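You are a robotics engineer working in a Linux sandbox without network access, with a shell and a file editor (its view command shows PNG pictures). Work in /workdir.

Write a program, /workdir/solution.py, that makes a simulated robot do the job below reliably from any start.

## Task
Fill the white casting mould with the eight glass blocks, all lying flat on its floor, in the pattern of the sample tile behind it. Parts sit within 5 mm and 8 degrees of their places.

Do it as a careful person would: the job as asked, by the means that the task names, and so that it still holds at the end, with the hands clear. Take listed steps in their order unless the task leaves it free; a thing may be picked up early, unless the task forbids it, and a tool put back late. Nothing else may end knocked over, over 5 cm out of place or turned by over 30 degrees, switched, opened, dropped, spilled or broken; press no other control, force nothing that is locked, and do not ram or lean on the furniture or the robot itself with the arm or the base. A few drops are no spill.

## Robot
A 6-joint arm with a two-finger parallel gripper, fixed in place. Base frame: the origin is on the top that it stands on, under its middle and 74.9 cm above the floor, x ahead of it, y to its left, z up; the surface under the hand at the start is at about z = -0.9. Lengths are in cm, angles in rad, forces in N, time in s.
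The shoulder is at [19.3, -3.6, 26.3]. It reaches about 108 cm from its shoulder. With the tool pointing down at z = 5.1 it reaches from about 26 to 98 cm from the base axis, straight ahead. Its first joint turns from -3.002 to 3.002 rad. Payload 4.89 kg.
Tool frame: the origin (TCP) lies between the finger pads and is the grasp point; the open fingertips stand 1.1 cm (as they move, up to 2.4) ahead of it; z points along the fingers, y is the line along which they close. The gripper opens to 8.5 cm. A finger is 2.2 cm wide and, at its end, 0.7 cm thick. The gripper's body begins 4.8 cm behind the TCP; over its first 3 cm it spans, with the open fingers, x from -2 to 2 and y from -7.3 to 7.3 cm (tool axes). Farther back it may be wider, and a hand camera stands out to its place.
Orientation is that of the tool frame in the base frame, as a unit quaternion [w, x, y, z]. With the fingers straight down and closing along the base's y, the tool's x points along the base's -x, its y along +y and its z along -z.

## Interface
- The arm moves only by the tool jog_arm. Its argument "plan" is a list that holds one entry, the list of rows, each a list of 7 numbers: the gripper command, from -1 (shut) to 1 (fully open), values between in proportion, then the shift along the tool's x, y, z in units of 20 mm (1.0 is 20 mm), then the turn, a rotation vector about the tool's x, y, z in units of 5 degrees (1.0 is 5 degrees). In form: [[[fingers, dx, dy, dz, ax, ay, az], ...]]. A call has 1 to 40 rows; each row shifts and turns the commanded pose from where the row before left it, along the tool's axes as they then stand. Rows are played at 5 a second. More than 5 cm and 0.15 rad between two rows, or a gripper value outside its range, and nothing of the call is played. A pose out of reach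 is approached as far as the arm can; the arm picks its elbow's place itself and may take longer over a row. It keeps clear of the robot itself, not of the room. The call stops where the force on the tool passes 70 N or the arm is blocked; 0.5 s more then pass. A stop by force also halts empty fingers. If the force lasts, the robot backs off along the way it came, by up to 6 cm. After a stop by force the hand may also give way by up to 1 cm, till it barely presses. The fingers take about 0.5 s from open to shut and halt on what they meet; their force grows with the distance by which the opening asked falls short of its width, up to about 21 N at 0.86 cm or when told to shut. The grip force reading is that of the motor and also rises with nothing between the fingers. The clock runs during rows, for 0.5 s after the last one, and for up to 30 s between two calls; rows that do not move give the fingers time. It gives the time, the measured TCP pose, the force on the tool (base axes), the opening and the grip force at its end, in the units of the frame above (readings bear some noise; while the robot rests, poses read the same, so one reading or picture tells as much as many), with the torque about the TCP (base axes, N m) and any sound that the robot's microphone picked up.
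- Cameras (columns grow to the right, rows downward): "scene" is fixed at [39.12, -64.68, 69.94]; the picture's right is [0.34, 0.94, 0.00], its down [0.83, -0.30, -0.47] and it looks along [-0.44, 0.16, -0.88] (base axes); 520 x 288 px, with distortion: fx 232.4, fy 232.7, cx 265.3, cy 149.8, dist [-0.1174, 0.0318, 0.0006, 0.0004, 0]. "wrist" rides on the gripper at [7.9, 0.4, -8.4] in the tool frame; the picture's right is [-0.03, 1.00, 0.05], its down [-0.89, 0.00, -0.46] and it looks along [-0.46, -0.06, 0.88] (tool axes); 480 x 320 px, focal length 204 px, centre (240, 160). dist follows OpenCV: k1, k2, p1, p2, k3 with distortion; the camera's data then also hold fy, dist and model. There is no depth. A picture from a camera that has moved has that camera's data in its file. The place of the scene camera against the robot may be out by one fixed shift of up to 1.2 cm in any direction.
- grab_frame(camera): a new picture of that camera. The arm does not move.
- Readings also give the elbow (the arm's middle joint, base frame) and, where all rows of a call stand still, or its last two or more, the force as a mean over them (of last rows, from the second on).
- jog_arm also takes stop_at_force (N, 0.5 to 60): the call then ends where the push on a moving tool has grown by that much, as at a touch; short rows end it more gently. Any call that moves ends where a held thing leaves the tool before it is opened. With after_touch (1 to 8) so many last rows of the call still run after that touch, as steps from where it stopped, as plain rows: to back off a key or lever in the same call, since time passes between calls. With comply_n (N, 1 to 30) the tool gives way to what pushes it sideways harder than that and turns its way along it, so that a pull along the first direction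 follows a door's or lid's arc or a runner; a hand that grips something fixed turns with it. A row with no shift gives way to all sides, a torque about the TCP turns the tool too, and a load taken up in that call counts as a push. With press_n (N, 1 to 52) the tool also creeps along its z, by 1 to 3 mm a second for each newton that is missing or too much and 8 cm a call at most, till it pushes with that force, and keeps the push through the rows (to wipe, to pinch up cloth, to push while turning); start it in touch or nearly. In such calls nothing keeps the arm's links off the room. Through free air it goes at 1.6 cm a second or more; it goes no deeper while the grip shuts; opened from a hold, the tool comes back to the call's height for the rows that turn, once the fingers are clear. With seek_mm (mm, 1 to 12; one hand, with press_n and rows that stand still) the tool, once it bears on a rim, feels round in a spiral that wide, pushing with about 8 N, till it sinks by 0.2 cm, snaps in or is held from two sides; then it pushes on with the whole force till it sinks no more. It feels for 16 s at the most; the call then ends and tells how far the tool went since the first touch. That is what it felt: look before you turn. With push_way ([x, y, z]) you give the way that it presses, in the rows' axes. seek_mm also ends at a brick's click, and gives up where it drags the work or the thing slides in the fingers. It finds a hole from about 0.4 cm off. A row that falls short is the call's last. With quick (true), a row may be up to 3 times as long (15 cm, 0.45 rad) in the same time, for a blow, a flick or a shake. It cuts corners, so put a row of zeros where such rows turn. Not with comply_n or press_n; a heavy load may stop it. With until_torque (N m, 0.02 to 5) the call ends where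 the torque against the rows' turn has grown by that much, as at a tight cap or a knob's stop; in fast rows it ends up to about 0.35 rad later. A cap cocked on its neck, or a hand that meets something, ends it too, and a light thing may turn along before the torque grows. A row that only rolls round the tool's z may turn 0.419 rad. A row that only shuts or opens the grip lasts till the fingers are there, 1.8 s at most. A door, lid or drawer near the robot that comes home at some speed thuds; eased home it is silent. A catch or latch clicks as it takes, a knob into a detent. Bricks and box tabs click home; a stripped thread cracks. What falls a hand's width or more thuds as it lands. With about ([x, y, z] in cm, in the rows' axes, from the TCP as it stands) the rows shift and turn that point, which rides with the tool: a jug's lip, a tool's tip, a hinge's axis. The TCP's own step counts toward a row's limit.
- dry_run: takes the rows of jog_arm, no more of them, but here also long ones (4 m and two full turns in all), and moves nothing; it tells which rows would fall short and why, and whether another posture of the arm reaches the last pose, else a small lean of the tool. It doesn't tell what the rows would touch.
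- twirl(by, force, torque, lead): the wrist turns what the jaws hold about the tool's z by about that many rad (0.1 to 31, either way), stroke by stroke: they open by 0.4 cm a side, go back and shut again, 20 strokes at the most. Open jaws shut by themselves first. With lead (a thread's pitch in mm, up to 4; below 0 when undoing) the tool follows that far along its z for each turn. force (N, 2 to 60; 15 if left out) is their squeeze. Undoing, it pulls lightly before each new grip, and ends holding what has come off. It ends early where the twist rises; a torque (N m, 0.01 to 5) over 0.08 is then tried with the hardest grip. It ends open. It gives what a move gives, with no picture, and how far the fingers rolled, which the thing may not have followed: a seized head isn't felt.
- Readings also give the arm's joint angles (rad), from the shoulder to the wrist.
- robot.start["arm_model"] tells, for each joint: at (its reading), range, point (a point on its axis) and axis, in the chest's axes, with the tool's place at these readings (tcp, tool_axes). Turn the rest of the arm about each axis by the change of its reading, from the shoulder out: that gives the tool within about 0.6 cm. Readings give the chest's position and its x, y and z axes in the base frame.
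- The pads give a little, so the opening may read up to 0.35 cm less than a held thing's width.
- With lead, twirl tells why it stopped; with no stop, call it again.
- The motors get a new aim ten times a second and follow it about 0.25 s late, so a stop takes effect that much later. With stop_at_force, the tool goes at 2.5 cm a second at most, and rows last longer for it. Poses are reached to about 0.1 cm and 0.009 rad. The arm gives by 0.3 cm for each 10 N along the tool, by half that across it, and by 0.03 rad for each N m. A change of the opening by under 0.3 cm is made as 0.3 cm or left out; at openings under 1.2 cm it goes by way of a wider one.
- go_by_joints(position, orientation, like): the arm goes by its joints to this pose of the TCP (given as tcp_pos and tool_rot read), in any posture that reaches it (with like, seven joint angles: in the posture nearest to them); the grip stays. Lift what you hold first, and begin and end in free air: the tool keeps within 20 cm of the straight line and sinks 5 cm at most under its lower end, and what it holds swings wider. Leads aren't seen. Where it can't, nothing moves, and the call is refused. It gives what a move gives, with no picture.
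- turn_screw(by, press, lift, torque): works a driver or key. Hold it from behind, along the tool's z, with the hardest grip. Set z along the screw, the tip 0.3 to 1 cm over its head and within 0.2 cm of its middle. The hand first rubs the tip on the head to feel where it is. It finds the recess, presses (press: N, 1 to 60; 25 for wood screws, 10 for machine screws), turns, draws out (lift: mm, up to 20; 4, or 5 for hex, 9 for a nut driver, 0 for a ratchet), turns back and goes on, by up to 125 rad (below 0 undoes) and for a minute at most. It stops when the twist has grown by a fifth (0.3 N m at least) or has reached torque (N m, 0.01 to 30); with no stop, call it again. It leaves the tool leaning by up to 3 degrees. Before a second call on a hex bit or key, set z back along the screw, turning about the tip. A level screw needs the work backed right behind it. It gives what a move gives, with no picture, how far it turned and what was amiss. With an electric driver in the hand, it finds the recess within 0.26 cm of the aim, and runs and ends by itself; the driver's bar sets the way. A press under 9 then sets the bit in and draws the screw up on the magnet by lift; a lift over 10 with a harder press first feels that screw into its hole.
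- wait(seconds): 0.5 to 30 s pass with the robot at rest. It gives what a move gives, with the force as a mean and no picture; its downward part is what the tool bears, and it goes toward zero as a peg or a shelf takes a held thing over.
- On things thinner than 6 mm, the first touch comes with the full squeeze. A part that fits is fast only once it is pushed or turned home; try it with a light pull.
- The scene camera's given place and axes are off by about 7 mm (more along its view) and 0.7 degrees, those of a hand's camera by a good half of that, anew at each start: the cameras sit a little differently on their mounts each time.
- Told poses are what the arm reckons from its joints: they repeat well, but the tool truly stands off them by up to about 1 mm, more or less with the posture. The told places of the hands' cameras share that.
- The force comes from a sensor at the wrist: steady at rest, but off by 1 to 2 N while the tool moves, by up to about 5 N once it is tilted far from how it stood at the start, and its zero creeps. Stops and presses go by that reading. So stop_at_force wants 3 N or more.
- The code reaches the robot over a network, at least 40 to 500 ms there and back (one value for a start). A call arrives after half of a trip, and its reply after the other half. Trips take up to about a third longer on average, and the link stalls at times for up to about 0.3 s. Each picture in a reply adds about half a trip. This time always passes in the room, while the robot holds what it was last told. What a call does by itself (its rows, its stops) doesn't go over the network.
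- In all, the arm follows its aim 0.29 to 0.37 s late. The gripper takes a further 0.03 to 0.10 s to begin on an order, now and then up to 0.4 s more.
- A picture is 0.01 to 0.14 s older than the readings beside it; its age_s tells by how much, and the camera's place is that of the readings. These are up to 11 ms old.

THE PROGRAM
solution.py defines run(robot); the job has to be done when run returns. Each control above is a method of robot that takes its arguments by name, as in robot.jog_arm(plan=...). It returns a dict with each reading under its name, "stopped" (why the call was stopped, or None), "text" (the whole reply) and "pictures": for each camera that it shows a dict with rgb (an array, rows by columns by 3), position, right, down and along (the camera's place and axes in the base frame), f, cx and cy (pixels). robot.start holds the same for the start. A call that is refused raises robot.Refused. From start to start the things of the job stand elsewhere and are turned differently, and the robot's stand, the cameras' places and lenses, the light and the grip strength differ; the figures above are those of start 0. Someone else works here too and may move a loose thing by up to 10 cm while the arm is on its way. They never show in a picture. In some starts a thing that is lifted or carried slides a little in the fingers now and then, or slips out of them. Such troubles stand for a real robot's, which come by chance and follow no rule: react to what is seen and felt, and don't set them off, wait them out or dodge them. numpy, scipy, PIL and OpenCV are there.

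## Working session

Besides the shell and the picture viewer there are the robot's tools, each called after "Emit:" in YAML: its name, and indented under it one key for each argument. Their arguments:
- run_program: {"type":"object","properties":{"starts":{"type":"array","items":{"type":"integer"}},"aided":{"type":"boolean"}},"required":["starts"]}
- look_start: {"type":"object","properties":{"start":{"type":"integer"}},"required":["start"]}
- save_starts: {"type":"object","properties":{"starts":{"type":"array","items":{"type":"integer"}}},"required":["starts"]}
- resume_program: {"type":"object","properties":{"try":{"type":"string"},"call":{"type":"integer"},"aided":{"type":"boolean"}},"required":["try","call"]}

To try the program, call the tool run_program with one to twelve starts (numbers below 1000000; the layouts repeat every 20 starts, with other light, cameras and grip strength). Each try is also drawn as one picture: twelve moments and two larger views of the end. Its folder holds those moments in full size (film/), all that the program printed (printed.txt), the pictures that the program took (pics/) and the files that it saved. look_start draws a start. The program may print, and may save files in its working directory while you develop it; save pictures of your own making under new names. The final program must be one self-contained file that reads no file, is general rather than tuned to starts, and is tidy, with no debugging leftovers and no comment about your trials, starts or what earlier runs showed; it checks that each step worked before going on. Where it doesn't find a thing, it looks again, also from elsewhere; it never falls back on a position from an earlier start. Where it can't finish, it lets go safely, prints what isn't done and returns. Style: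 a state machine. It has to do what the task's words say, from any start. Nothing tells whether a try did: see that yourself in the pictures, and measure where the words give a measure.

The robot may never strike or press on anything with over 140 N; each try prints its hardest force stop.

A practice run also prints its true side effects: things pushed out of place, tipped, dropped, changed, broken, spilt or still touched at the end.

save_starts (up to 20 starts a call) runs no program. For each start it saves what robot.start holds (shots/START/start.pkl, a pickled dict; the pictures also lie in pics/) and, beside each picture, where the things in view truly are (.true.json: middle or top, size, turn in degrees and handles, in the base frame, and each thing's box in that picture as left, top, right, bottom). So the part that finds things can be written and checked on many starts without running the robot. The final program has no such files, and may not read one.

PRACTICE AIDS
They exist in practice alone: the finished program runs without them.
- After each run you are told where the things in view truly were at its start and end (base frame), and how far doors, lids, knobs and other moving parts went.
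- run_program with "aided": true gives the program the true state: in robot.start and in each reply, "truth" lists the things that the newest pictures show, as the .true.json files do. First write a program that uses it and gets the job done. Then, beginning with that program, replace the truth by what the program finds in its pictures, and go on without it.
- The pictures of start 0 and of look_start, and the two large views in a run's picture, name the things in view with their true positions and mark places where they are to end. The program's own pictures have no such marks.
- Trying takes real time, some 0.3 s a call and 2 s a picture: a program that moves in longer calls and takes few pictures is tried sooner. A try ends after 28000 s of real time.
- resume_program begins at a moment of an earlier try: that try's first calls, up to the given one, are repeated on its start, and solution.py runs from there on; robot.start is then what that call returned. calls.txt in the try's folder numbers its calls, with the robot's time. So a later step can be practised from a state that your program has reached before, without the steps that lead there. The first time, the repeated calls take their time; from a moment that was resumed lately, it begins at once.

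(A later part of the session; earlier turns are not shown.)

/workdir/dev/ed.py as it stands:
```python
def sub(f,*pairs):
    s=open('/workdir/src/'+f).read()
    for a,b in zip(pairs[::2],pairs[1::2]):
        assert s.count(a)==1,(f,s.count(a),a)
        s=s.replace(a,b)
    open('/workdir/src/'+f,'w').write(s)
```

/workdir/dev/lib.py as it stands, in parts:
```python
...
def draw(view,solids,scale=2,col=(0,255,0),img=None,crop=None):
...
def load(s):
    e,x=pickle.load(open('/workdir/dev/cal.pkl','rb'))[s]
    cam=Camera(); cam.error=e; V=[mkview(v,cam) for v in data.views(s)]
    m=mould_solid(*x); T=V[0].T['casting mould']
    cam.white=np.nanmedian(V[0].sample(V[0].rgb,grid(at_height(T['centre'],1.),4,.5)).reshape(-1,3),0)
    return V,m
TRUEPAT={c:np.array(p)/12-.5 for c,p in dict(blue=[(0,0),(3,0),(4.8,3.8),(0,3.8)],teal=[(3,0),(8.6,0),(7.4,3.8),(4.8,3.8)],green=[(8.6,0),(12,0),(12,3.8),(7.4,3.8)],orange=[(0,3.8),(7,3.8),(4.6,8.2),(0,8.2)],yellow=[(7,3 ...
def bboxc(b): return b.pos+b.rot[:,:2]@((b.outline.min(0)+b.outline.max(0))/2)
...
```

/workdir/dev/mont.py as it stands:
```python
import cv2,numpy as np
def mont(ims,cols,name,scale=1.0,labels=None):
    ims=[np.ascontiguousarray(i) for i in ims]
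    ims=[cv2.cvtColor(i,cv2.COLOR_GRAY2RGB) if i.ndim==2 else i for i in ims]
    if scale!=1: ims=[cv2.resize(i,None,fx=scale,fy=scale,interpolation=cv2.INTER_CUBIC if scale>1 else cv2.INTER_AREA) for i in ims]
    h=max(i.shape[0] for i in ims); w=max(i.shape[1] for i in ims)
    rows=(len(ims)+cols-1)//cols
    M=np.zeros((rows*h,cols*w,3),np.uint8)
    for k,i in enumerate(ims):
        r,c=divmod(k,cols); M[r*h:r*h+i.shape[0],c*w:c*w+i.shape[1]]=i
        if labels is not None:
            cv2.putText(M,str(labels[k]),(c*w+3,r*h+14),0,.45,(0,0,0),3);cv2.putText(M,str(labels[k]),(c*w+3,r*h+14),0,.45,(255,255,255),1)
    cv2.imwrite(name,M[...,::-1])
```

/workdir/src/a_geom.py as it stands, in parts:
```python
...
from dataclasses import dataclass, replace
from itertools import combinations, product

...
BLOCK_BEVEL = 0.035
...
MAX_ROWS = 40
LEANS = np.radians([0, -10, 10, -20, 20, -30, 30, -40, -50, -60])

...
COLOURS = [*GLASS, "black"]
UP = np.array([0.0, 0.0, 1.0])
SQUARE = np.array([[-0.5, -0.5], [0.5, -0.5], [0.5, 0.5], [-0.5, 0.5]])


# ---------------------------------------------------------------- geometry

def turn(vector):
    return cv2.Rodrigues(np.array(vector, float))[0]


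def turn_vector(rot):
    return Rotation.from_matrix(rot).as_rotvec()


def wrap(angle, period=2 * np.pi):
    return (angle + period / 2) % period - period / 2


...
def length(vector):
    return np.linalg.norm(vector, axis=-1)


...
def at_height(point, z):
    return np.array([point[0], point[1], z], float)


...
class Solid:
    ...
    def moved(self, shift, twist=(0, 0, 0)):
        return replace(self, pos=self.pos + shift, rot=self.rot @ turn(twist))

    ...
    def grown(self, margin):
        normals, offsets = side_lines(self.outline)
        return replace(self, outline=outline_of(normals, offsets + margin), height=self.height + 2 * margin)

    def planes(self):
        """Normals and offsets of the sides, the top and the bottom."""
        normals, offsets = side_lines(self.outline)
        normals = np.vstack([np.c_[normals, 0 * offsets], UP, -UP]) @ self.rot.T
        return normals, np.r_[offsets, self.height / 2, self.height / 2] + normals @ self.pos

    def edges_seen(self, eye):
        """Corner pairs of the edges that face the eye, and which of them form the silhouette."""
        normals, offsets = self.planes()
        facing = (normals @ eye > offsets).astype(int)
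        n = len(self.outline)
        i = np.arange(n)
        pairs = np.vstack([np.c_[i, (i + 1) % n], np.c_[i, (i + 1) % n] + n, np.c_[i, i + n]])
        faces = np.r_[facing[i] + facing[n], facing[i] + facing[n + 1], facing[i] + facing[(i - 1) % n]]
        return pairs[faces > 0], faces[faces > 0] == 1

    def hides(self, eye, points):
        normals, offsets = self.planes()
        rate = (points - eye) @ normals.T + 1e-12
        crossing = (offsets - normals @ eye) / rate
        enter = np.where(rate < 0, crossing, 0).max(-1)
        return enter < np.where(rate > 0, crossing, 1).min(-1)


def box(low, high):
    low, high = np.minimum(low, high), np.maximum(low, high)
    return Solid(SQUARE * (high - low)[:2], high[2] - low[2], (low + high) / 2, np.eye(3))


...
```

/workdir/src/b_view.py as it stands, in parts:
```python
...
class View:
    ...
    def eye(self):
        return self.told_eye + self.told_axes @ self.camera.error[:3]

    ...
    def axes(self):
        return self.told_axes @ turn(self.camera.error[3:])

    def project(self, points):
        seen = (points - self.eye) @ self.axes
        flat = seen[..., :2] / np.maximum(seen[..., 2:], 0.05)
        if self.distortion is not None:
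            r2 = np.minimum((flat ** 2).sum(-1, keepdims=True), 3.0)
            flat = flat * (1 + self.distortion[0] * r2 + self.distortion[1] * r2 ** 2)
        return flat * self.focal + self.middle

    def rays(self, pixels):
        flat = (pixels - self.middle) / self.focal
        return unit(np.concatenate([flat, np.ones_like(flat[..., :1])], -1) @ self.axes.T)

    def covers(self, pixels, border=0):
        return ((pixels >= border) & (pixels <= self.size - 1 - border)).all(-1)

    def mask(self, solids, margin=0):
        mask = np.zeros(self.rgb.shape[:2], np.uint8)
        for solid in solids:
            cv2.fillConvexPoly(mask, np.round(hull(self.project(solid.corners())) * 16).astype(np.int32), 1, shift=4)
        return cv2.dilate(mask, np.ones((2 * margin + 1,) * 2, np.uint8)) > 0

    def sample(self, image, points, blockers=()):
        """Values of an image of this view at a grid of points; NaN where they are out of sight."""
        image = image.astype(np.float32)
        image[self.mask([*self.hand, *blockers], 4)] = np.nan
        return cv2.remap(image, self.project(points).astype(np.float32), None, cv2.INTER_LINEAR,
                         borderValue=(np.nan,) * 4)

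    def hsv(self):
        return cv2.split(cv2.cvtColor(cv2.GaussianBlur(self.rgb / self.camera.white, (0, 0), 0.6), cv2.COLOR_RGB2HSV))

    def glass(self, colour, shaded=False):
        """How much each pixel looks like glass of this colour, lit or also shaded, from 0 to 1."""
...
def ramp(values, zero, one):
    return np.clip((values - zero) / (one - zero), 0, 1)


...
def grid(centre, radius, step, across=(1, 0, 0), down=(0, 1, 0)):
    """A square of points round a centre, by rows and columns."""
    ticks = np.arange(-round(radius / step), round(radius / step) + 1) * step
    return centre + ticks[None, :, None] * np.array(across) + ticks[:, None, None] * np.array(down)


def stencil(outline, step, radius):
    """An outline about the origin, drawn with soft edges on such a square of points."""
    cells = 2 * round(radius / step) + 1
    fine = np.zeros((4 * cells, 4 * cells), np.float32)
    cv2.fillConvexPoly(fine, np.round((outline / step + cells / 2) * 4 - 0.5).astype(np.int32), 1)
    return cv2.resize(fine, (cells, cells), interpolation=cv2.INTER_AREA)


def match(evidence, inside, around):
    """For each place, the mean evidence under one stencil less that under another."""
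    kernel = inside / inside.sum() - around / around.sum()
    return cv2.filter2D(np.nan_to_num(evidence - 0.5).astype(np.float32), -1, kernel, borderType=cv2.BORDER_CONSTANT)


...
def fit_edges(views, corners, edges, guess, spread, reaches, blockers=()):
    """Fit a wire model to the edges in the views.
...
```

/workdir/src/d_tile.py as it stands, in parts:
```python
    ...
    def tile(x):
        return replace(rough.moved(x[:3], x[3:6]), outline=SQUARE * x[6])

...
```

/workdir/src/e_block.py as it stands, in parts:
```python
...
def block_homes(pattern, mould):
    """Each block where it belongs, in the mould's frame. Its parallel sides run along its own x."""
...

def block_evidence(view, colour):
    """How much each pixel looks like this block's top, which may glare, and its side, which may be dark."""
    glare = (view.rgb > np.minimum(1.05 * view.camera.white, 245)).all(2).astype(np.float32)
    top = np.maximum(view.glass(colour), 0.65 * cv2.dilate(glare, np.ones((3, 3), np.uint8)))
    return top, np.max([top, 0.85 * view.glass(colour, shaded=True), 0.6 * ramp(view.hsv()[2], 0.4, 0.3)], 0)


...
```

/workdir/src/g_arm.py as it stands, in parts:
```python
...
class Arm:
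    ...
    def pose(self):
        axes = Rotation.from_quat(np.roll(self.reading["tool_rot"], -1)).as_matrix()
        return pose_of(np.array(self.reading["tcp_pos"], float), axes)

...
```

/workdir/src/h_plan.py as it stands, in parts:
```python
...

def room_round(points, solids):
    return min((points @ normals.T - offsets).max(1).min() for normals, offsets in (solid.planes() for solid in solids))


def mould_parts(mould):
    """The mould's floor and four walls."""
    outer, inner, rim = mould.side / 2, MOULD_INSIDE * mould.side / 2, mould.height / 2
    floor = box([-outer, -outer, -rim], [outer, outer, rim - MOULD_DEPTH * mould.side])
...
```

View /workdir/start0/pics/000_scene.png

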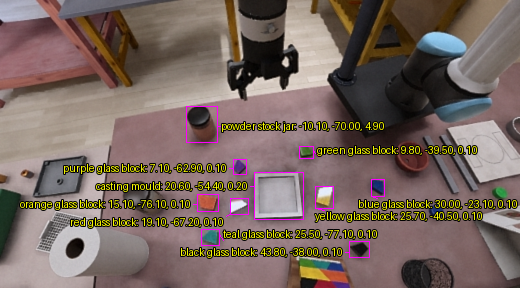

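View /workdir/runs/010_start1/film.png

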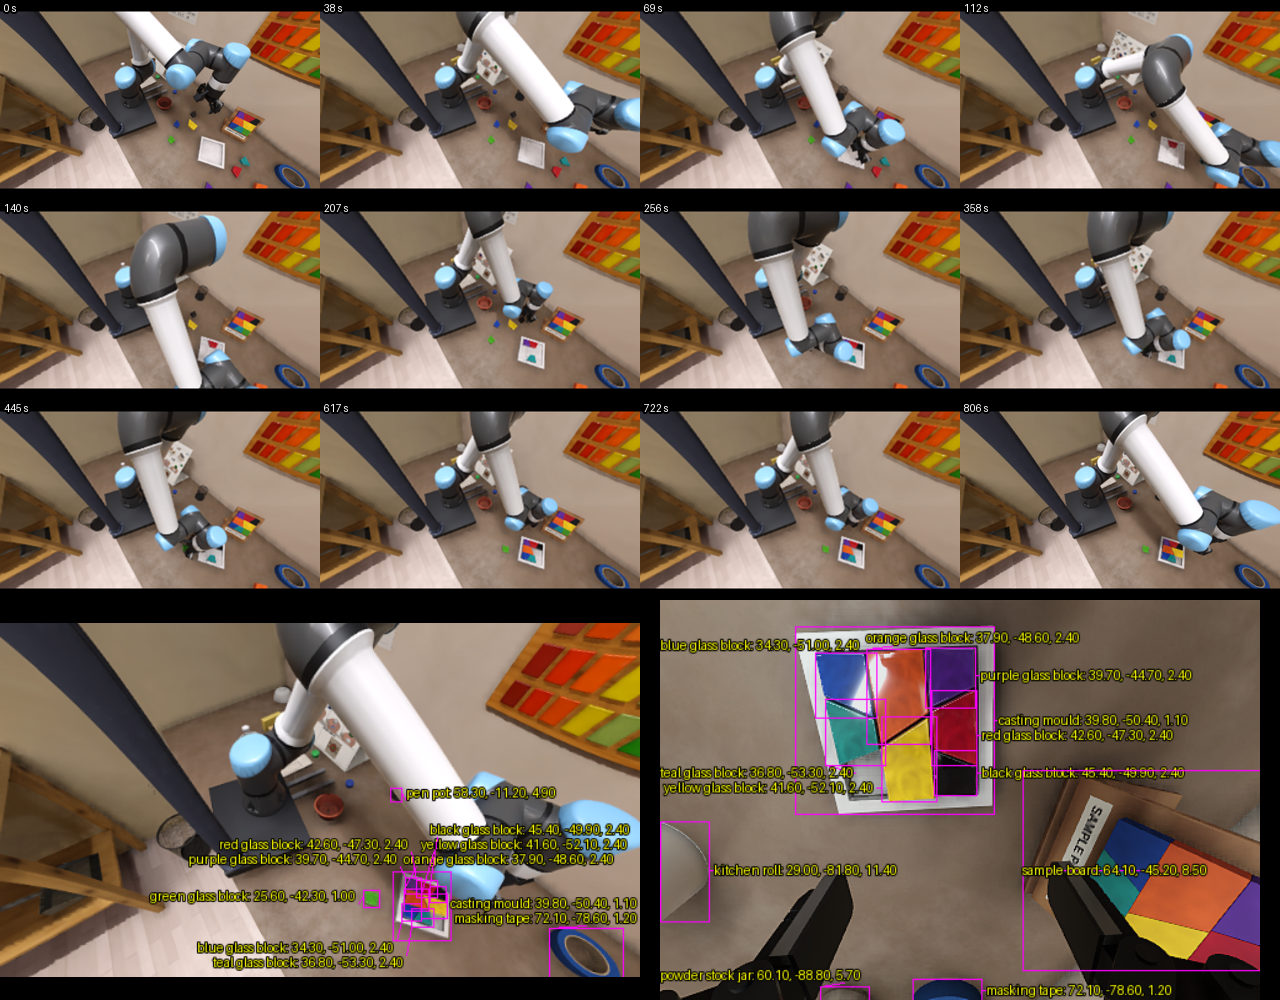

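```bash
cd /workdir; grep -n "approach orange" runs/010_start1/log.txt; sed -n '/approach orange/,$p' runs/010_start1/log.txt | cut -c1-150; cat runs/010_start4/log.txt | cut -c1-150 | head -30
```

```text
245:514.80 approach orange   #408
514.80 approach orange   #408
  grip 1.11 ([ 51.83 -76.52   3.62   0.44   0.     0.  ] 4.28 6.08 True 0.00)
  block orange 1.00 0.92 ([ 51.95 -76.61   1.02] 24.44)
518.50 grasp orange   #412
  width 4.33 4.28 [ 0.01 -0.02  0.01 -0.   -0.    0.  ]
  held [-0.02 -0.12  2.61] [-0.06 -0.14  2.61] 0.83
524.40 carry orange   #416
  slide [-0.    0.    0.04] [0.   0.34 0.  ] 1.00
  mould [-0.01 -0.01  0.  ] 0.03 1.00
528.50 insert orange   #419
  in 0.09 [0.06 0.   0.  ] 0.86 True [ 0.05  0.01 -0.09  0.   -0.    0.  ] (0.90 -0.10 -1.90)
  slid [-0.01  0.03 -0.03  0.   -0.    0.  ] (0.70 0.00 -1.50)
537.50 inspect orange   #424
  mould [-0.01  0.02  0.  ] -0.02 1.00
  seat red [-0.02  0.06  0.  ] -0.62 0.12 0.96 0.84 0.00
  seat teal [ 0.09 -0.13  0.  ] 0.10 -0.00 0.91 0.95 0.00
  seat purple [-0.19  0.05  0.  ] -0.63 0.07 0.94 0.95 0.00
  seat black [-0.11 -0.02  0.  ] -2.52 0.11 1.00 0.99 0.00
  seat blue [-0.15 -0.06  0.  ] -1.81 0.43 0.94 0.94 0.00
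  seat orange [-0.1  -0.02  0.  ] 0.34 0.19 0.88 0.86 0.00
541.30 choose orange   #430
541.30 approach yellow   #430
  grip 3.35 ([ 38.19 -30.91   2.62  -1.24   0.     0.35] 4.30 6.10 False 7.75)
  block yellow 0.85 0.92 ([ 38.18 -30.38   1.02] -71.59)
544.70 grasp yellow   #434
  width 4.33 4.30 [ 0.04  0.03  0.05  0.   -0.   -0.  ]
551.40 set_aside yellow   #438
559.80 choose yellow   #443
559.80 approach yellow   #443
  grip 4.43 ([ 43.76 -32.75   2.7   -1.17   0.     0.17] 4.30 6.10 False 6.87)
  block yellow 0.99 0.90 ([ 43.81 -32.36   1.02] -66.54)
561.70 grasp yellow   #447
  width 4.33 4.30 [ 0.05  0.02  0.01 -0.    0.   -0.  ]
568.50 set_aside yellow   #451
576.30 choose yellow   #456
576.30 approach yellow   #456
  grip 4.45 ([ 43.76 -32.75   2.72  -1.16   0.     0.17] 4.30 6.10 False 6.87)
  block yellow 0.97 0.89 ([ 43.7  -32.42   1.02] -66.51)
578.20 grasp yellow   #460
  width 4.33 4.30 [ 0.02 -0.01  0.09  0.   -0.   -0.  ]
585.10 set_aside yellow   #464
593.10 choose yellow   #469
593.10 approach yellow   #469
  grip 4.45 ([ 43.76 -32.75   2.69  -1.16   0.     0.17] 4.30 6.10 False 6.87)
  block yellow 0.99 0.90 ([ 43.76 -32.44   1.02] -66.57)
595.00 grasp yellow   #473
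  width 4.33 4.30 [-0.03  0.04  0.08  0.   -0.    0.  ]
601.80 set_aside yellow   #477
609.60 choose yellow   #482
609.60 approach yellow   #482
  grip 4.46 ([ 43.77 -32.75   2.72  -1.16   0.     0.17] 4.30 6.10 False 6.87)
  block yellow 0.99 0.90 ([ 43.72 -32.39   1.02] -66.60)
611.50 grasp yellow   #486
  width 4.33 4.30 [-0.07 -0.    0.03  0.    0.   -0.  ]
618.40 set_aside yellow   #490
626.20 choose yellow   #495
626.20 approach yellow   #495
  grip 4.43 ([ 43.76 -32.75   2.69  -1.16   0.     0.17] 4.30 6.10 False 6.87)
  block yellow 0.99 0.89 ([ 43.67 -32.43   1.02] -66.78)
628.20 grasp yellow   #499
  width 4.33 4.30 [0.04 0.02 0.05 0.   0.   0.  ]
634.80 set_aside yellow   #503
642.60 choose yellow   #508
642.60 approach yellow   #508
  grip 4.50 ([ 43.77 -32.75   2.72  -1.17   0.01   0.17] 4.30 6.10 False 6.87)
  block yellow 0.99 0.90 ([ 43.76 -32.43   1.02] -66.63)
644.50 grasp yellow   #512
  width 4.33 4.30 [-0.04 -0.01 -0.02  0.   -0.   -0.  ]
651.40 set_aside yellow   #516
659.30 choose yellow   #521
659.30 approach yellow   #521
  grip 4.44 ([ 43.76 -32.75   2.69  -1.16   0.     0.17] 4.30 6.10 False 6.87)
  block yellow 0.97 0.89 ([ 43.69 -32.42   1.02] -66.72)
661.20 grasp yellow   #525
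  width 4.33 4.30 [ 0.01 -0.05  0.05 -0.    0.   -0.  ]
667.90 set_aside yellow   #529
675.60 choose yellow   #534
675.60 approach yellow   #534
  grip 4.38 ([ 43.76 -32.75   2.7   -1.17  -0.     0.17] 4.30 6.10 False 6.87)
  block yellow 0.99 0.89 ([ 43.62 -32.49   1.02] -66.97)
677.60 grasp yellow   #538
  width 4.33 4.30 [ 0.01  0.02  0.02 -0.    0.   -0.  ]
684.30 set_aside yellow   #542
692.10 choose yellow   #547
692.10 approach yellow   #547
  grip 4.43 ([ 43.76 -32.75   2.69  -1.16   0.     0.17] 4.30 6.10 False 6.87)
  block yellow 1.00 0.89 ([ 43.77 -32.44   1.02] -66.81)
694.00 grasp yellow   #551
  width 4.33 4.30 [-0.03 -0.01  0.01  0.    0.   -0.  ]
700.60 set_aside yellow   #555
708.40 choose yellow   #560
708.40 approach yellow   #560
  grip 4.38 ([ 43.76 -32.75   2.7   -1.17  -0.     0.17] 4.30 6.10 False 6.87)
  block yellow 0.99 0.89 ([ 43.7  -32.41   1.02] -66.85)
710.30 grasp yellow   #564
  width 4.33 4.30 [0.01 0.01 0.05 0.   0.   0.  ]
717.00 set_aside yellow   #568
724.80 choose yellow   #573
724.80 approach yellow   #573
  grip 4.40 ([ 43.76 -32.75   2.69  -1.17  -0.     0.17] 4.30 6.10 False 6.87)
  block yellow 1.00 0.89 ([ 43.77 -32.38   1.02] -67.01)
726.80 grasp yellow   #577
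  width 4.33 4.30 [ 0.04 -0.    0.08  0.    0.01  0.  ]
733.80 set_aside yellow   #581
741.60 choose yellow   #586
741.60 approach yellow   #586
  grip 4.46 ([ 43.76 -32.75   2.71  -1.17   0.     0.17] 4.30 6.10 False 6.87)
  block yellow 0.99 0.89 ([ 43.76 -32.41   1.02] -67.25)
743.50 grasp yellow   #590
  width 4.33 4.30 [ 0.01  0.02  0.02  0.   -0.    0.  ]
750.40 set_aside yellow   #594
  STOP stopped in row 6: the held thing left the tool; the commanded pose is now the measured one (-0.10 -0.80 0.10)
  KEY stopped in row 6 the held thing left the tool; the commanded pose is now the measured one
752.30 lost yellow   #596
  LOST clock: 752.3
tcp_pos: [43.79, -32.79, 5.77]
tool_rot: [-0.07, 0.551, 0.83, 0.049]
ft_force: [-0.1, -0.8, 0.1]
moment: [0.12, -0.02, 0.03]
grip_width: 0.0
finger_force: 63.4
joint angles: [-1.002, 0.494, 0.0, 2.051, 2.375, 1.539, 0.168]
elbow: [17.39, -16.6, 63.68]
joints allow a turn about the tool's z of: [2.793, -3.142]
chest position: [0.01, -0.01, 26.3]
chest axes: [[1.0, 0.0, 0.0], [0.0, 1.0, 0.0], [0.0, 0.0, 1.0]]
stopped in row 6: the held thing left the tool; the commanded pose is now the measured one
752.30 search yellow   #596
  mould [-0.03  0.01  0.  ] 0.04 1.00
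  block yellow 0.95 0.81 ([ 44.22 -32.51   1.02] -70.02)
773.90 choose yellow   #620
773.90 approach yellow   #620
  grip 1.01 ([ 44.09 -32.55   3.62  -1.22   0.     0.  ] 4.30 6.10 True 0.00)
  block yellow 0.97 0.89 ([ 44.25 -32.54   1.02] -69.91)
781.20 grasp yellow   #624
  width 4.33 4.30 [-0.   -0.06  0.01  0.    0.    0.  ]
  held [0.07 0.18 2.6 ] [0.07 0.13 2.6 ] 1.00
788.10 carry yellow   #628
  slide [-0. -0.  0.] [-0.   -0.26  0.  ] 1.00
  mould [ 0.04 -0.02  0.  ] -0.06 1.00
791.50 insert yellow   #631
  in 0.11 [-0.08 -0.1   0.  ] 0.88 True [-0.04  0.01 -0.05  0.   -0.   -0.  ] (0.60 -0.20 -1.30)
  slid [-0.02 -0.08 -0.03  0.   -0.   -0.  ] (0.60 -0.20 -1.50)
800.50 inspect yellow   #636
  mould [-0.01 -0.    0.  ] -0.03 1.00
  seat red [-0.    0.07  0.  ] -0.40 0.12 0.97 0.99 0.00
  seat teal [ 0.09 -0.12  0.  ] -0.19 0.08 0.95 0.91 0.00
  seat purple [-0.17  0.04  0.  ] -0.21 0.07 0.94 0.90 0.00
  seat black [-0.12  0.01  0.  ] -2.76 0.11 0.99 1.00 0.00
  seat blue [-0.16 -0.05  0.  ] -1.46 0.18 0.92 0.94 0.00
  seat orange [-0.09 -0.02  0.  ] 0.38 0.18 0.82 0.85 0.00
  seat yellow [ 0.17 -0.08  0.  ] -0.58 0.07 0.91 0.86 0.00
803.90 choose yellow   #642
803.90 withdraw yellow   #642
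0.00 find_mould None   #0
6.70 survey None   #4
  survey 9 (32.56 -58.81 0.17 1.88 14.56) 1.00 [-0.02  0.35  0.12 -0.    0.01 -0.  ]
27.80 read_sample None   #29
  tile 1 0.00 None
36.60 read_sample None   #32
  tile 1 0.00 None
39.10 read_sample None   #35
  tile 3 0.86 ([ 56.11 -58.57  10.51] -70.68 52.15 1.02)
45.40 read_sample None   #44
  tile 2 0.57 ([ 59.17 -56.76   6.2 ] -133.23 103.36 1.00)
49.30 read_sample None   #50
  tile 0 0.00 None
49.30 read_sample None   #50
49.30 withdraw None   #50
```

```bash
cd /workdir; cp -r src dev/src_v1; cat dev/t_block.py dev/data.py dev/t_tile.py; python - <<'E'
import pickle
s,c=pickle.load(open('runs/010_start1/rec.pkl','rb'))
for t in s['truth'][:4]: print(t)
E
```

```text
from lib import *
E=[];E2=[];ims=[];lab=[]
for s in range(int(sys.argv[1]),20,int(sys.argv[2])):
    V,m=load(s); H=block_homes(TRUEPAT,m); t0=time.time()
    S=V[2:17:2]; m0=m.moved(at_height(np.array(V[0].T['casting mould']['centre'])-m.pos,0))
    for c in COLOURS:
        sup,lk,b=find_flat_block(S,c,H[c],at_height(m.pos,m.bottom),45,[])
        T=V[16].T[c+' glass block']
        e=[*(bboxc(b)-T['centre'])[:2],wrap(np.degrees(b.yaw)-T['yaw'],360),sup,lk]; E.append(e)
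        if length(np.array(e[:2]))>.3 or abs(e[2])>4 or sup<.72 or lk<.6: print('survey',s,c,np.array(e))
    t1=time.time()
    for v in V[-6:]:
      for c in COLOURS:
        T=v.T[c+' glass block']; tb=replace(H[c],pos=np.array(T['centre']),rot=turn(np.radians(T['yaw'])*UP))
        if not v.covers(v.project(tb.corners()),2).all() or (v.mask([tb])&v.mask(v.hand)).any() or length(v.eye-tb.pos)>28: continue
        sup,lk,b=find_flat_block([v],c,H[c],at_height(tb.pos+[1,1,0],m.bottom),10,[])
        if b is None: print('none',s,c); continue
        e=[*(bboxc(b)-T['centre'])[:2],wrap(np.degrees(b.yaw)-T['yaw'],360),sup,lk]; E2.append(e)
        if length(np.array(e[:2]))>.22 or abs(e[2])>2 or sup<.72 or lk<.6: print('close',s,c,np.array(e)); ims.append(draw(v,[b],3,crop=300)); lab.append(f'{s} {c} {sup:.2f} {lk:.2f}')
print(t1-t0)
for e in (E,E2): print(len(e),np.percentile(np.abs(e),[1,50,95],axis=0))
if ims: mont(ims[:24],6,'v/a.png',1,lab)
import pickle,numpy as np
np.set_printoptions(precision=3,suppress=True,linewidth=200)
def folder(s): return f'runs/00{6 if s<10 else 7}_start{s}'
def views(s): return [v for v in pickle.load(open(folder(s)+'/views.pkl','rb')) if not v['tag'].startswith('fine')]
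def start(s): return pickle.load(open(folder(s)+'/start.pkl','rb'))
def things(s):
    out={}
    for v in views(s)[:19]:
        for n,t in v['T'].items(): out[(n,round(t['centre'][0]/3),round(t['centre'][1]/3))]=t
    return [t for t in out.values() if 'size' in t]
from lib import *
pats={};ims=[]
for s in range(20):
    V,m=load(s); t0=time.time()
    n=sum(spot_tile(v) is not None for v in V[:17])
    S=[v for v in V if v.tag.startswith('sample')]
    tile=locate_tile(V[:19],m.side*PATTERN_SIDE)
    if tile is None: print(s,n,'no tile',[spot_tile(v) is not None for v in S]); ims.append(cv2.resize(S[1].rgb.astype(np.uint8),(360,240))); continue
    pat=read_pattern(S,tile); B=S[0].T['sample board']; k=m.side/15.2
    f=toward(np.radians(B['yaw']+90)); d=tile.pos-B['centre']
    print(s,n,'side',round(tile.side/k,2),'tilt',round(np.degrees(tile.tilt),1),'yaw',round(wrap(np.degrees(tile.yaw)-B['yaw'],360),1),np.array([d@f,np.cross(f,d)[2],tile.pos[2]-m.bottom])/k,np.array(B['size'])/k,pat is not None,round(time.time()-t0,1))
    if pat: pats[s]=pat
    ims.append(np.nan_to_num(S[1].sample(S[1].rgb,grid(tile.pos,9,.05,*tile.rot.T[:2]))).astype(np.uint8)[::-1])
pickle.dump(pats,open('dev/pats.pkl','wb'))
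for c in COLOURS:
    A=np.array([sorted((p[c]*12+6).tolist(),key=lambda q:(round(q[1]/4),q[0])) for p in pats.values()])
    print(c,np.median(A,0).ravel(),np.abs(A-np.median(A,0)).max(0).ravel())
mont(ims,5,'v/a.png',1,range(20))
{'name': 'casting mould', 'centre': [39.8, -50.4, 1.1], 'size': [15.3, 15.3, 2.4], 'yaw': 48.0, 'tilt': 0, 'foot_top_z': [-0.1, 2.3]}
{'name': 'blue glass block', 'centre': [29.2, -25.5, 1.0], 'size': [4.7, 3.7, 2.2], 'yaw': 28.0, 'tilt': 0, 'foot_top_z': [-0.1, 2.1]}
{'name': 'teal glass block', 'centre': [54.8, -63.6, 1.0], 'size': [5.5, 3.7, 2.2], 'yaw': 76.0, 'tilt': 0, 'foot_top_z': [-0.1, 2.1]}
{'name': 'green glass block', 'centre': [20.1, -33.5, 1.0], 'size': [4.5, 3.7, 2.2], 'yaw': -74.0, 'tilt': 0, 'foot_top_z': [-0.1, 2.1]}
```

```bash
cd /workdir/dev; python - <<'E'
from ed import sub
sub('a_geom.py',
'from itertools import','from functools import lru_cache\nfrom itertools import',
'LEANS = np.radians([0, -10, 10, -20, 20, -30, 30, -40, -50, -60])','LEANS = np.radians([0, 10, -10, 20, -20, 30, 40, 50, 60])',
'''SQUARE = np.array([[-0.5, -0.5], [0.5, -0.5], [0.5, 0.5], [-0.5, 0.5]])
''','''SQUARE = np.array([[-0.5, -0.5], [0.5, -0.5], [0.5, 0.5], [-0.5, 0.5]])
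# The edges of a four-sided prism: first and last corner, then the faces to the left and to the right.
EDGES = np.array([edge for i in range(4) for edge in
                  ([i, (i + 1) % 4, 4, i], [i + 4, (i + 1) % 4 + 4, i, 5], [i, i + 4, i, (i - 1) % 4])])
''',
'''        normals, offsets = self.planes()
        facing = (normals @ eye > offsets).astype(int)
        n = len(self.outline)
        i = np.arange(n)
        pairs = np.vstack([np.c_[i, (i + 1) % n], np.c_[i, (i + 1) % n] + n, np.c_[i, i + n]])
        faces = np.r_[facing[i] + facing[n], facing[i] + facing[n + 1], facing[i] + facing[(i - 1) % n]]
        return pairs[faces > 0], faces[faces > 0] == 1

    def hides(self, eye, points):
        normals, offsets = self.planes()
        rate = (points - eye) @ normals.T + 1e-12
        crossing = (offsets - normals @ eye) / rate
        enter = np.where(rate < 0, crossing, 0).max(-1)
        return enter < np.where(rate > 0, crossing, 1).min(-1)
''','''        normals, offsets = self.planes()
        faces = (normals @ eye > offsets)[EDGES[:, 2:]].sum(1)
        return EDGES[faces > 0, :2], faces[faces > 0] == 1

    def entry(self, eye, rays):
        """How many ray lengths from the eye the solid begins; infinite where a ray misses it."""
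        normals, offsets = self.planes()
        rate = rays @ normals.T + 1e-12
        crossing = (offsets - normals @ eye) / rate
        enter = np.where(rate < 0, crossing, 0).max(-1)
        return np.where(enter < np.where(rate > 0, crossing, np.inf).min(-1), enter, np.inf)

    def hides(self, eye, points):
        return self.entry(eye, points - eye) < 1
''',
'''def box(low, high):''','''def room_round(points, solids):
    """How far the nearest of a set of points is from the solids; below zero if it is inside one."""
    return np.min([(points @ normals.T - offsets).max(-1).min(-1)
                   for normals, offsets in (solid.planes() for solid in solids)], 0)


def box(low, high):''')
sub('h_plan.py','''def room_round(points, solids):
    return min((points @ normals.T - offsets).max(1).min() for normals, offsets in (solid.planes() for solid in solids))


''','')
s=open('/workdir/src/e_block.py').read()
head=s[:s.index('def block_evidence')]
open('/workdir/src/e_block.py','w').write(head+'''@lru_cache(16)
def block_evidence(view, colour):
    """How much each pixel looks like this block's top, which may glare, and its side, which may be dark."""
    glare = (view.rgb > np.minimum(1.05 * view.camera.white, 245)).all(2).astype(np.float32)
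    top = np.maximum(view.glass(colour), 0.65 * cv2.dilate(glare, np.ones((3, 3), np.uint8)))
    return top, np.max([top, 0.85 * view.glass(colour, shaded=True), 0.6 * ramp(view.hsv()[2], 0.4, 0.3)], 0)


def likeness(views, colour, block, others):
    """How well the block's silhouette is filled with its colour and is not surrounded by it, up to 1."""
    scores, weights = [], []
    for view in views:
        free = ~view.mask(view.hand, 3)
        inside = free & (view.depth([block]) < view.depth(others))
        around = free & view.mask([block.grown(0.6)], 2) & ~view.mask([block], 2)
        if inside.sum() > 30 and around.any():
            top, side = block_evidence(view, colour)
            scores.append(side[inside].mean() - 2 * (top[around] > 0.7).mean())
            weights.append(inside.sum())
    return np.average(scores, weights=weights) if scores else 0.0


def fit_block(views, block, spread, reaches, others):
    """Fit a block's pose to the edges; spread is for its shift along, then its turn about, its own axes."""
    def posed(x, shape=block.grown(-BLOCK_BEVEL)):
        return shape.moved(block.rot @ x[:3], x[3:])

    x, support = fit_edges(views, lambda x: posed(x).corners(), lambda x, view: posed(x).edges_seen(view.eye),
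                           np.zeros(6), spread, reaches, others)
    return posed(x, block), support


def nearest_views(views, point):
    def remoteness(view):
        hidden = not view.covers(view.project(point), 20) or any(s.grown(0.8).hides(view.eye, point) for s in view.hand)
        return length(view.eye - point) + 100 * hidden
    return sorted(views, key=remoteness)[:3]


def colour_spots(views, colour, centre, radius, levels):
    """The likeliest places of a lump of this colour, at some levels over a patch round a point."""
    step = 0.4
    points = np.array([grid(centre + level * UP, radius + 5, step) for level in levels])
    core, disc = (stencil(SQUARE * side, step, 5) for side in (3, 9))
    layers = np.array([view.sample(np.mean(block_evidence(view, colour), 0), np.vstack(points)) for view in views])
    evidence = (np.nansum(layers, 0) + 0.05) / (np.isfinite(layers).sum(0) + 0.2)
    lumps = np.array([match(level, core, disc - core) for level in evidence.reshape(points.shape[:3])])
    peaks = (lumps == ndimage.maximum_filter(lumps, 13)) & (lumps > max(0.15, 0.4 * lumps.max()))
    return points[peaks][np.argsort(-lumps[peaks])[:3]]


def silhouette_scorer(view, colour, shape, spot, others):
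    """A function that tells, for many poses at once, by how many cm2 the block's silhouette fits its colour."""
    distance = length(spot - view.eye)
    top, side = block_evidence(view, colour)
    behind = view.depth(others) - distance
    gain = np.where(np.isfinite(behind) & (side < 0.7), np.minimum(side, 0.45), side) - 0.45
    gain *= np.where(gain < 0, ramp(behind, -1.5, 1.0), 1) * ~view.mask(view.hand, 3)
    sums = np.pad(np.cumsum(gain, 1), ((1, 1), (0, 0))).astype(np.float32)
    normals, offsets = shape.planes()
    share = np.linspace(1 / 16, 15 / 16, 8)[:, None]

    def score(corners, pos, rots):
        facing = ((view.eye - pos)[:, None] @ rots)[:, 0] @ normals.T > offsets
        sense = facing[:, EDGES[:, 3]].astype(int) - facing[:, EDGES[:, 2]]
        first, last = np.moveaxis(view.project(corners)[:, EDGES[:, :2]], 2, 0)
        along = (first[:, :, None] + share * (last - first)[:, :, None] + [0, 1]).reshape(len(pos), -1, 2)
        values = cv2.remap(sums, along.astype(np.float32), None, cv2.INTER_LINEAR, borderMode=cv2.BORDER_REPLICATE)
        area = (sense * values.reshape(*sense.shape, -1).mean(2) * (last - first)[..., 1]).sum(1)
        return area * (distance / view.focal[0]) ** 2
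    return score


def rough_poses(views, colour, home, spot, others, flat):
    """Poses of the block near a spot, flat or any way up, found by hill climbing from many sides."""
    rng = np.random.default_rng(0)
    shape = replace(home, pos=np.zeros(3), rot=np.eye(3))
    scorers = [silhouette_scorer(view, colour, shape, spot, others) for view in views]
    nearby = [other for other in others if room_round(spot[None], [other]) < 5]

    def score(pos, rots):
        corners = pos[:, None] + shape.corners() @ np.swapaxes(rots, 1, 2)
        fit = np.mean([scorer(corners, pos, rots) for scorer in scorers], 0)
        if flat or not nearby:
            return fit
        rims = np.concatenate([corners, corners[:, EDGES[:, :2]].mean(2)], 1)
        return fit + 3 * np.minimum(room_round(rims, nearby) + 0.15, 0)

    rots = Rotation.from_rotvec(np.radians(np.arange(0, 360, 10))[:, None] * UP).as_matrix()
    if not flat:
        rots = np.vstack([rots, Rotation.from_quat(rng.normal(size=(220, 4))).as_matrix()])
    pos = np.tile(spot, (len(rots), 1))
    best = score(pos, rots)
    for size in np.geomspace(1, 0.1, 40 if flat else 120):
        step = size * rng.normal(size=(len(pos), 6)) * ([0.6, 0.6, 0, 0, 0, 0.15] if flat else [0.4] * 3 + [0.2] * 3)
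        new_pos, new_rots = pos + step[:, :3], Rotation.from_rotvec(step[:, 3:]).as_matrix() @ rots
        trial = score(new_pos, new_rots)
        better = trial > best
        pos[better], rots[better], best[better] = new_pos[better], new_rots[better], trial[better]
    poses = []
    for index in np.argsort(-best)[:(best > 0.75 * best.max()).sum()]:
        if len(poses) < 8 and all(length(turn_vector(rots[index] @ pose.rot.T)) > 0.3 for pose in poses):
            poses.append(replace(home, pos=pos[index], rot=rots[index]))
    return poses


def find_block(views, colour, home, centre, radius, others, flat):
    """The block within a radius of a point on the table, and how well the views bear it out, up to 2.

    If flat, it is only looked for lying on the table the right way up.
    """
    found = []
    for spot in colour_spots(views, colour, centre, radius, [home.height / 2] if flat else np.arange(1.0, 6.0)):
        near = nearest_views(views, spot)
        for rough in rough_poses(near, colour, home, spot, others, flat):
            found.append(confirm_block(near, colour, rough, others, flat))
    return max(found, key=lambda find: find[1] - 0.01 * find[0].tilt, default=(None, 0.0))


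def confirm_block(views, colour, rough, others, flat):
    block, support = fit_block(views, rough, [0.3, 0.3, 0, 0, 0, 0.1] if flat else [0.3] * 3 + [0.1] * 3, (5, 3, 2), others)
    return block, support + likeness(views, colour, block, others)
''')
sub('b_view.py','''    def sample(self, image, points, blockers=()):''','''    def depth(self, solids):
        """For each pixel, how far it is to the nearest of the solids."""
        depth = np.full(self.rgb.shape[:2], np.inf)
        for solid in solids:
            covered = self.mask([solid])
            depth[covered] = np.minimum(depth[covered], solid.entry(self.eye, self.rays(np.argwhere(covered)[:, ::-1])))
        return depth

    def sample(self, image, points, blockers=()):''')
E
cat > t_block.py <<'E'
from lib import *
E=[];E2=[];ims=[];lab=[]
for s in range(int(sys.argv[1]),20,int(sys.argv[2])):
    V,m=load(s); H=block_homes(TRUEPAT,m); t0=time.time()
    S=V[2:17:2]; m0=m.moved(at_height(np.array(V[0].T['casting mould']['centre'])-m.pos,0))
    for c in COLOURS:
        b,sup=find_block(S,c,H[c],at_height(m.pos,m.bottom),45,[],True)
        if b is None: print('none survey',s,c); continue
        T=V[16].T[c+' glass block']
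        e=[*(bboxc(b)-T['centre'])[:2],wrap(np.degrees(b.yaw)-T['yaw'],360),sup]; E.append(e)
        if length(np.array(e[:2]))>.3 or abs(e[2])>4 or sup<1.4: print('survey',s,c,np.array(e))
    t1=time.time()
    for v in V[-6:]:
      for c in COLOURS:
        T=v.T[c+' glass block']; tb=replace(H[c],pos=np.array(T['centre']),rot=turn(np.radians(T['yaw'])*UP))
        if not v.covers(v.project(tb.corners()),2).all() or (v.mask([tb])&v.mask(v.hand)).any() or length(v.eye-tb.pos)>28: continue
        b,sup=find_block([v],c,H[c],at_height(tb.pos+[1,1,0],m.bottom),10,[],True)
        if b is None: print('none',s,c); continue
        e=[*(bboxc(b)-T['centre'])[:2],wrap(np.degrees(b.yaw)-T['yaw'],360),sup]; E2.append(e)
        if length(np.array(e[:2]))>.22 or abs(e[2])>2 or sup<1.4: print('close',s,c,np.array(e)); ims.append(draw(v,[b],3,crop=300)); lab.append(f'{s} {c} {sup:.2f}')
print(t1-t0)
for e in (E,E2): print(len(e),np.percentile(np.abs(e),[1,50,95],axis=0))
if ims: mont(ims[:24],6,'v/a.png',1,lab)
E
cd ..; export OMP_NUM_THREADS=1 OPENBLAS_NUM_THREADS=1; (python dev/t_block.py 0 2 > /tmp/o0 2>&1 & python dev/t_block.py 1 2 > /tmp/o1 2>&1; wait); cat /tmp/o0 /tmp/o1
```

```text
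5.129997968673706
80 [[0.   0.01 0.01 1.65]
 [0.04 0.05 0.36 1.83]
 [0.12 0.13 1.18 1.93]]
47 [[0.   0.   0.01 1.72]
 [0.05 0.03 0.37 1.9 ]
 [0.11 0.09 0.94 1.95]]
close 5 purple [ 0.05  0.1  -2.38  1.8 ]
close 5 red [   0.4     0.   -125.89    1.2 ]
survey 15 black [ -67.23   25.01 -165.63    1.31]
close 17 black [0.19 0.18 0.55 1.87]
5.175477027893066
80 [[0.   0.   0.01 1.41]
 [0.05 0.05 0.36 1.83]
 [0.12 0.18 1.28 1.94]]
54 [[0.   0.   0.04 1.4 ]
 [0.04 0.05 0.35 1.88]
 [0.14 0.17 1.71 1.96]]
```

View /workdir/v/a.png

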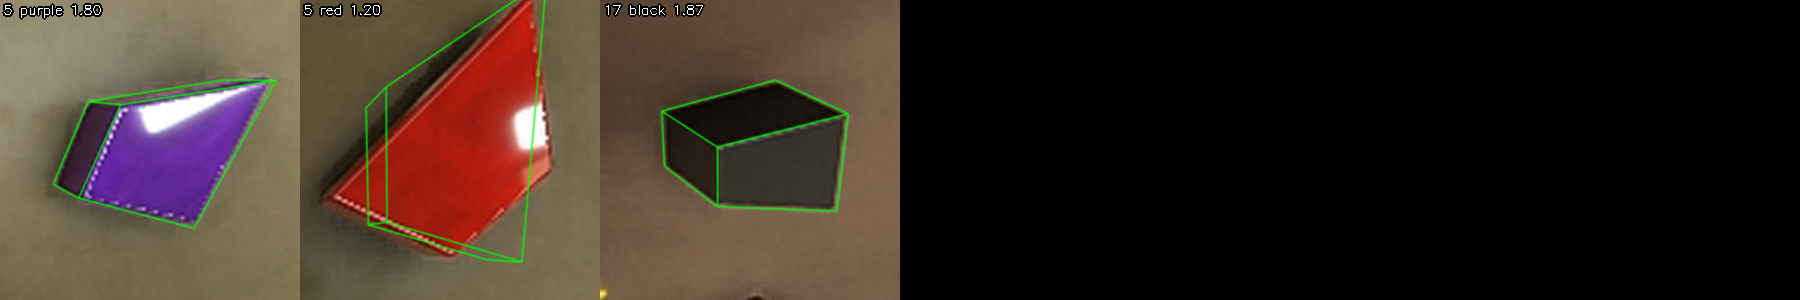

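```bash
cd /workdir; cat > dev/t.py <<'E'
from lib import *
V,m=load(15); H=block_homes(TRUEPAT,m); S=V[2:17:2]
print(V[16].T['black glass block'])
sp=colour_spots(S,'black',at_height(m.pos,m.bottom),45,[1.1]); print(sp)
ims=[]
T=V[16].T['black glass block']; tb=replace(H['black'],pos=np.array(T['centre']),rot=turn(np.radians(T['yaw'])*UP))
for v in S:
    if v.covers(v.project(tb.pos)):
        ims.append(draw(v,[tb],3,crop=240))
b,_=find_block(S,'black',H['black'],at_height(m.pos,m.bottom),45,[],True)
for v in nearest_views(S,b.pos): ims.append(draw(v,[b],3,crop=240))
mont(ims,5,'v/b.png',1)
E
python dev/t.py
```

```text
{'name': 'black glass block', 'centre': [50.0, -51.5, 0.8], 'size': [4.0, 3.5, 2.1], 'yaw': 163.0, 'tilt': 0, 'foot_top_z': [-0.2, 1.8]}
[[ 49.78 -51.11   0.84]
 [-17.42 -27.91   0.84]
 [ 56.58 -40.71   0.84]]
```

View /workdir/v/b.png

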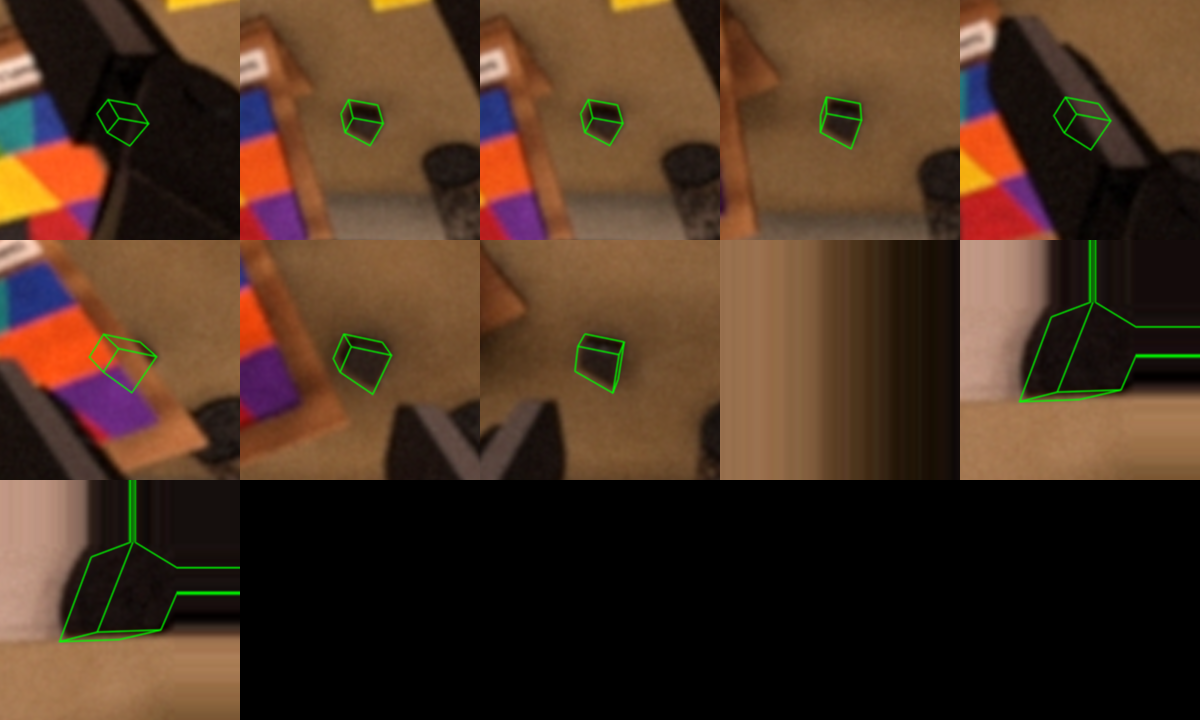

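```bash
cd /workdir; cat > dev/t.py <<'E'
from lib import *
def show(S,c,H,m,centre,r):
    T=S[-1].T[c+' glass block']; print(T['centre'],T['yaw'])
    for sp in colour_spots(S,c,at_height(centre,m.bottom),r,[H[c].height/2])[:1]:
        near=nearest_views(S,sp); print(sp)
        for p in rough_poses(near,c,H[c],sp,[],True):
            b,s=fit_block(near,p,[.3,.3,0,0,0,.1],(5,3,2),[]); print(bboxc(p),round(np.degrees(p.yaw)),bboxc(b),round(np.degrees(b.yaw)),round(s,2),round(likeness(near,c,b,[]),2))
V,m=load(15); H=block_homes(TRUEPAT,m); S=V[2:17:2]
show(S,'black',H,m,m.pos,45)
V,m=load(5); H=block_homes(TRUEPAT,m)
for v in V[-6:]:
    T=v.T['red glass block']; tb=replace(H['red'],pos=np.array(T['centre']),rot=turn(np.radians(T['yaw'])*UP))
    if not v.covers(v.project(tb.corners()),2).all() or (v.mask([tb])&v.mask(v.hand)).any() or length(v.eye-tb.pos)>28: continue
    print(v.project(tb.pos),length(v.eye-tb.pos))
    show([v],'red',H,m,tb.pos+1,10)
E
python dev/t.py
```

```text
[50.0, -51.5, 0.8] 163.0
[ 49.78 -51.11   0.77]
[ 49.96 -51.64   0.77] 155 [ 50.1  -51.47   0.77] 162 0.79 0.51
[154.   110.66] 19.45016688141424
[20.5, -69.9, 0.1] -85.0
[ 21.1  -70.1    0.12]
[ 20.64 -69.91   0.12] -82 [ 20.55 -69.84   0.12] -85 0.9 0.85
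[ 20.62 -69.49   0.12] -100 [ 20.55 -69.84   0.12] -86 0.9 0.85
[ 20.67 -69.95   0.12] -56 [ 20.81 -69.98   0.12] -53 0.47 0.71
[ 20.61 -69.83   0.12] 38 [ 20.26 -69.81   0.12] 34 0.66 0.63
[ 21.02 -69.5    0.12] 79 [ 21.04 -69.35   0.12] 77 0.37 0.66
[ 21.12 -69.46   0.12] 57 [ 21.15 -69.41   0.12] 61 0.25 0.68
[ 20.63 -69.26   0.12] 98 [ 20.49 -69.32   0.12] 96 0.43 0.62
[ 20.88 -69.26   0.12] 127 [ 20.97 -69.29   0.12] 123 0.36 0.7
[319.77  59.05] 18.012057809081508
[20.5, -69.9, 0.1] -85.0
[ 20.3  -69.7    0.12]
[ 21.03 -69.95   0.12] 153 [ 20.9  -69.9    0.12] 149 0.51 0.69
[ 21.24 -70.39   0.12] -71 [ 20.99 -70.32   0.12] -70 0.53 0.66
[298.42  66.68] 24.734514702878094
[20.5, -69.9, 0.1] -85.0
[ 20.7  -70.1    0.12]
[ 20.66 -69.79   0.12] -84 [ 20.5  -69.84   0.12] -85 0.8 0.83
[ 20.83 -69.84   0.12] 155 [ 20.62 -69.88   0.12] 150 0.5 0.69
[ 21.07 -69.97   0.12] 52 [ 20.9  -69.97   0.12] 49 0.6 0.65
[ 21.16 -69.7    0.12] 72 [ 20.93 -69.62   0.12] 70 0.54 0.69
[ 21.16 -69.56   0.12] 132 [ 21.11 -69.78   0.12] 140 0.68 0.69
[ 20.91 -69.46   0.12] -110 [ 20.66 -69.7    0.12] -94 0.64 0.81
[ 20.77 -69.79   0.12] 23 [ 20.69 -69.63   0.12] 28 0.68 0.6
[ 21.08 -69.91   0.12] 101 [ 20.76 -70.14   0.12] 107 0.51 0.64
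```

```bash
cd /workdir/dev; python - <<'E'
from ed import sub
sub('e_block.py','''    sums = np.pad(np.cumsum(gain, 1), ((1, 1), (0, 0))).astype(np.float32)
''','''    sums = np.pad(np.cumsum(gain, 1) - gain / 2, ((1, 1), (0, 0))).astype(np.float32)
    sums -= sums.take([int(view.project(spot)[0])], 1, mode="clip")
''',
'''        if inside.sum() > 30 and around.any():''','''        if inside.sum() > 30 and around.any() and view.covers(view.project(block.corners())).sum() >= 6:''')
E
cd ..; export OMP_NUM_THREADS=1 OPENBLAS_NUM_THREADS=1; (python dev/t_block.py 0 2 > /tmp/o0 2>&1 & python dev/t_block.py 1 2 > /tmp/o1 2>&1; wait); cat /tmp/o0 /tmp/o1
```

```text
5.304245471954346
80 [[0.   0.   0.02 1.65]
 [0.04 0.05 0.37 1.83]
 [0.12 0.13 1.38 1.94]]
47 [[0.   0.   0.02 1.73]
 [0.04 0.03 0.43 1.91]
 [0.11 0.09 0.95 1.95]]
close 5 purple [ 0.05  0.1  -2.38  1.79]
close 7 green [-0.    0.02  2.35  1.9 ]
survey 15 black [ 0.1   0.02 -0.94  1.29]
close 17 black [0.19 0.18 0.48 1.87]
4.896662473678589
80 [[0.   0.   0.02 1.41]
 [0.05 0.05 0.41 1.84]
 [0.11 0.16 1.32 1.94]]
54 [[0.   0.   0.02 1.59]
 [0.04 0.05 0.35 1.88]
 [0.12 0.17 1.8  1.96]]
```

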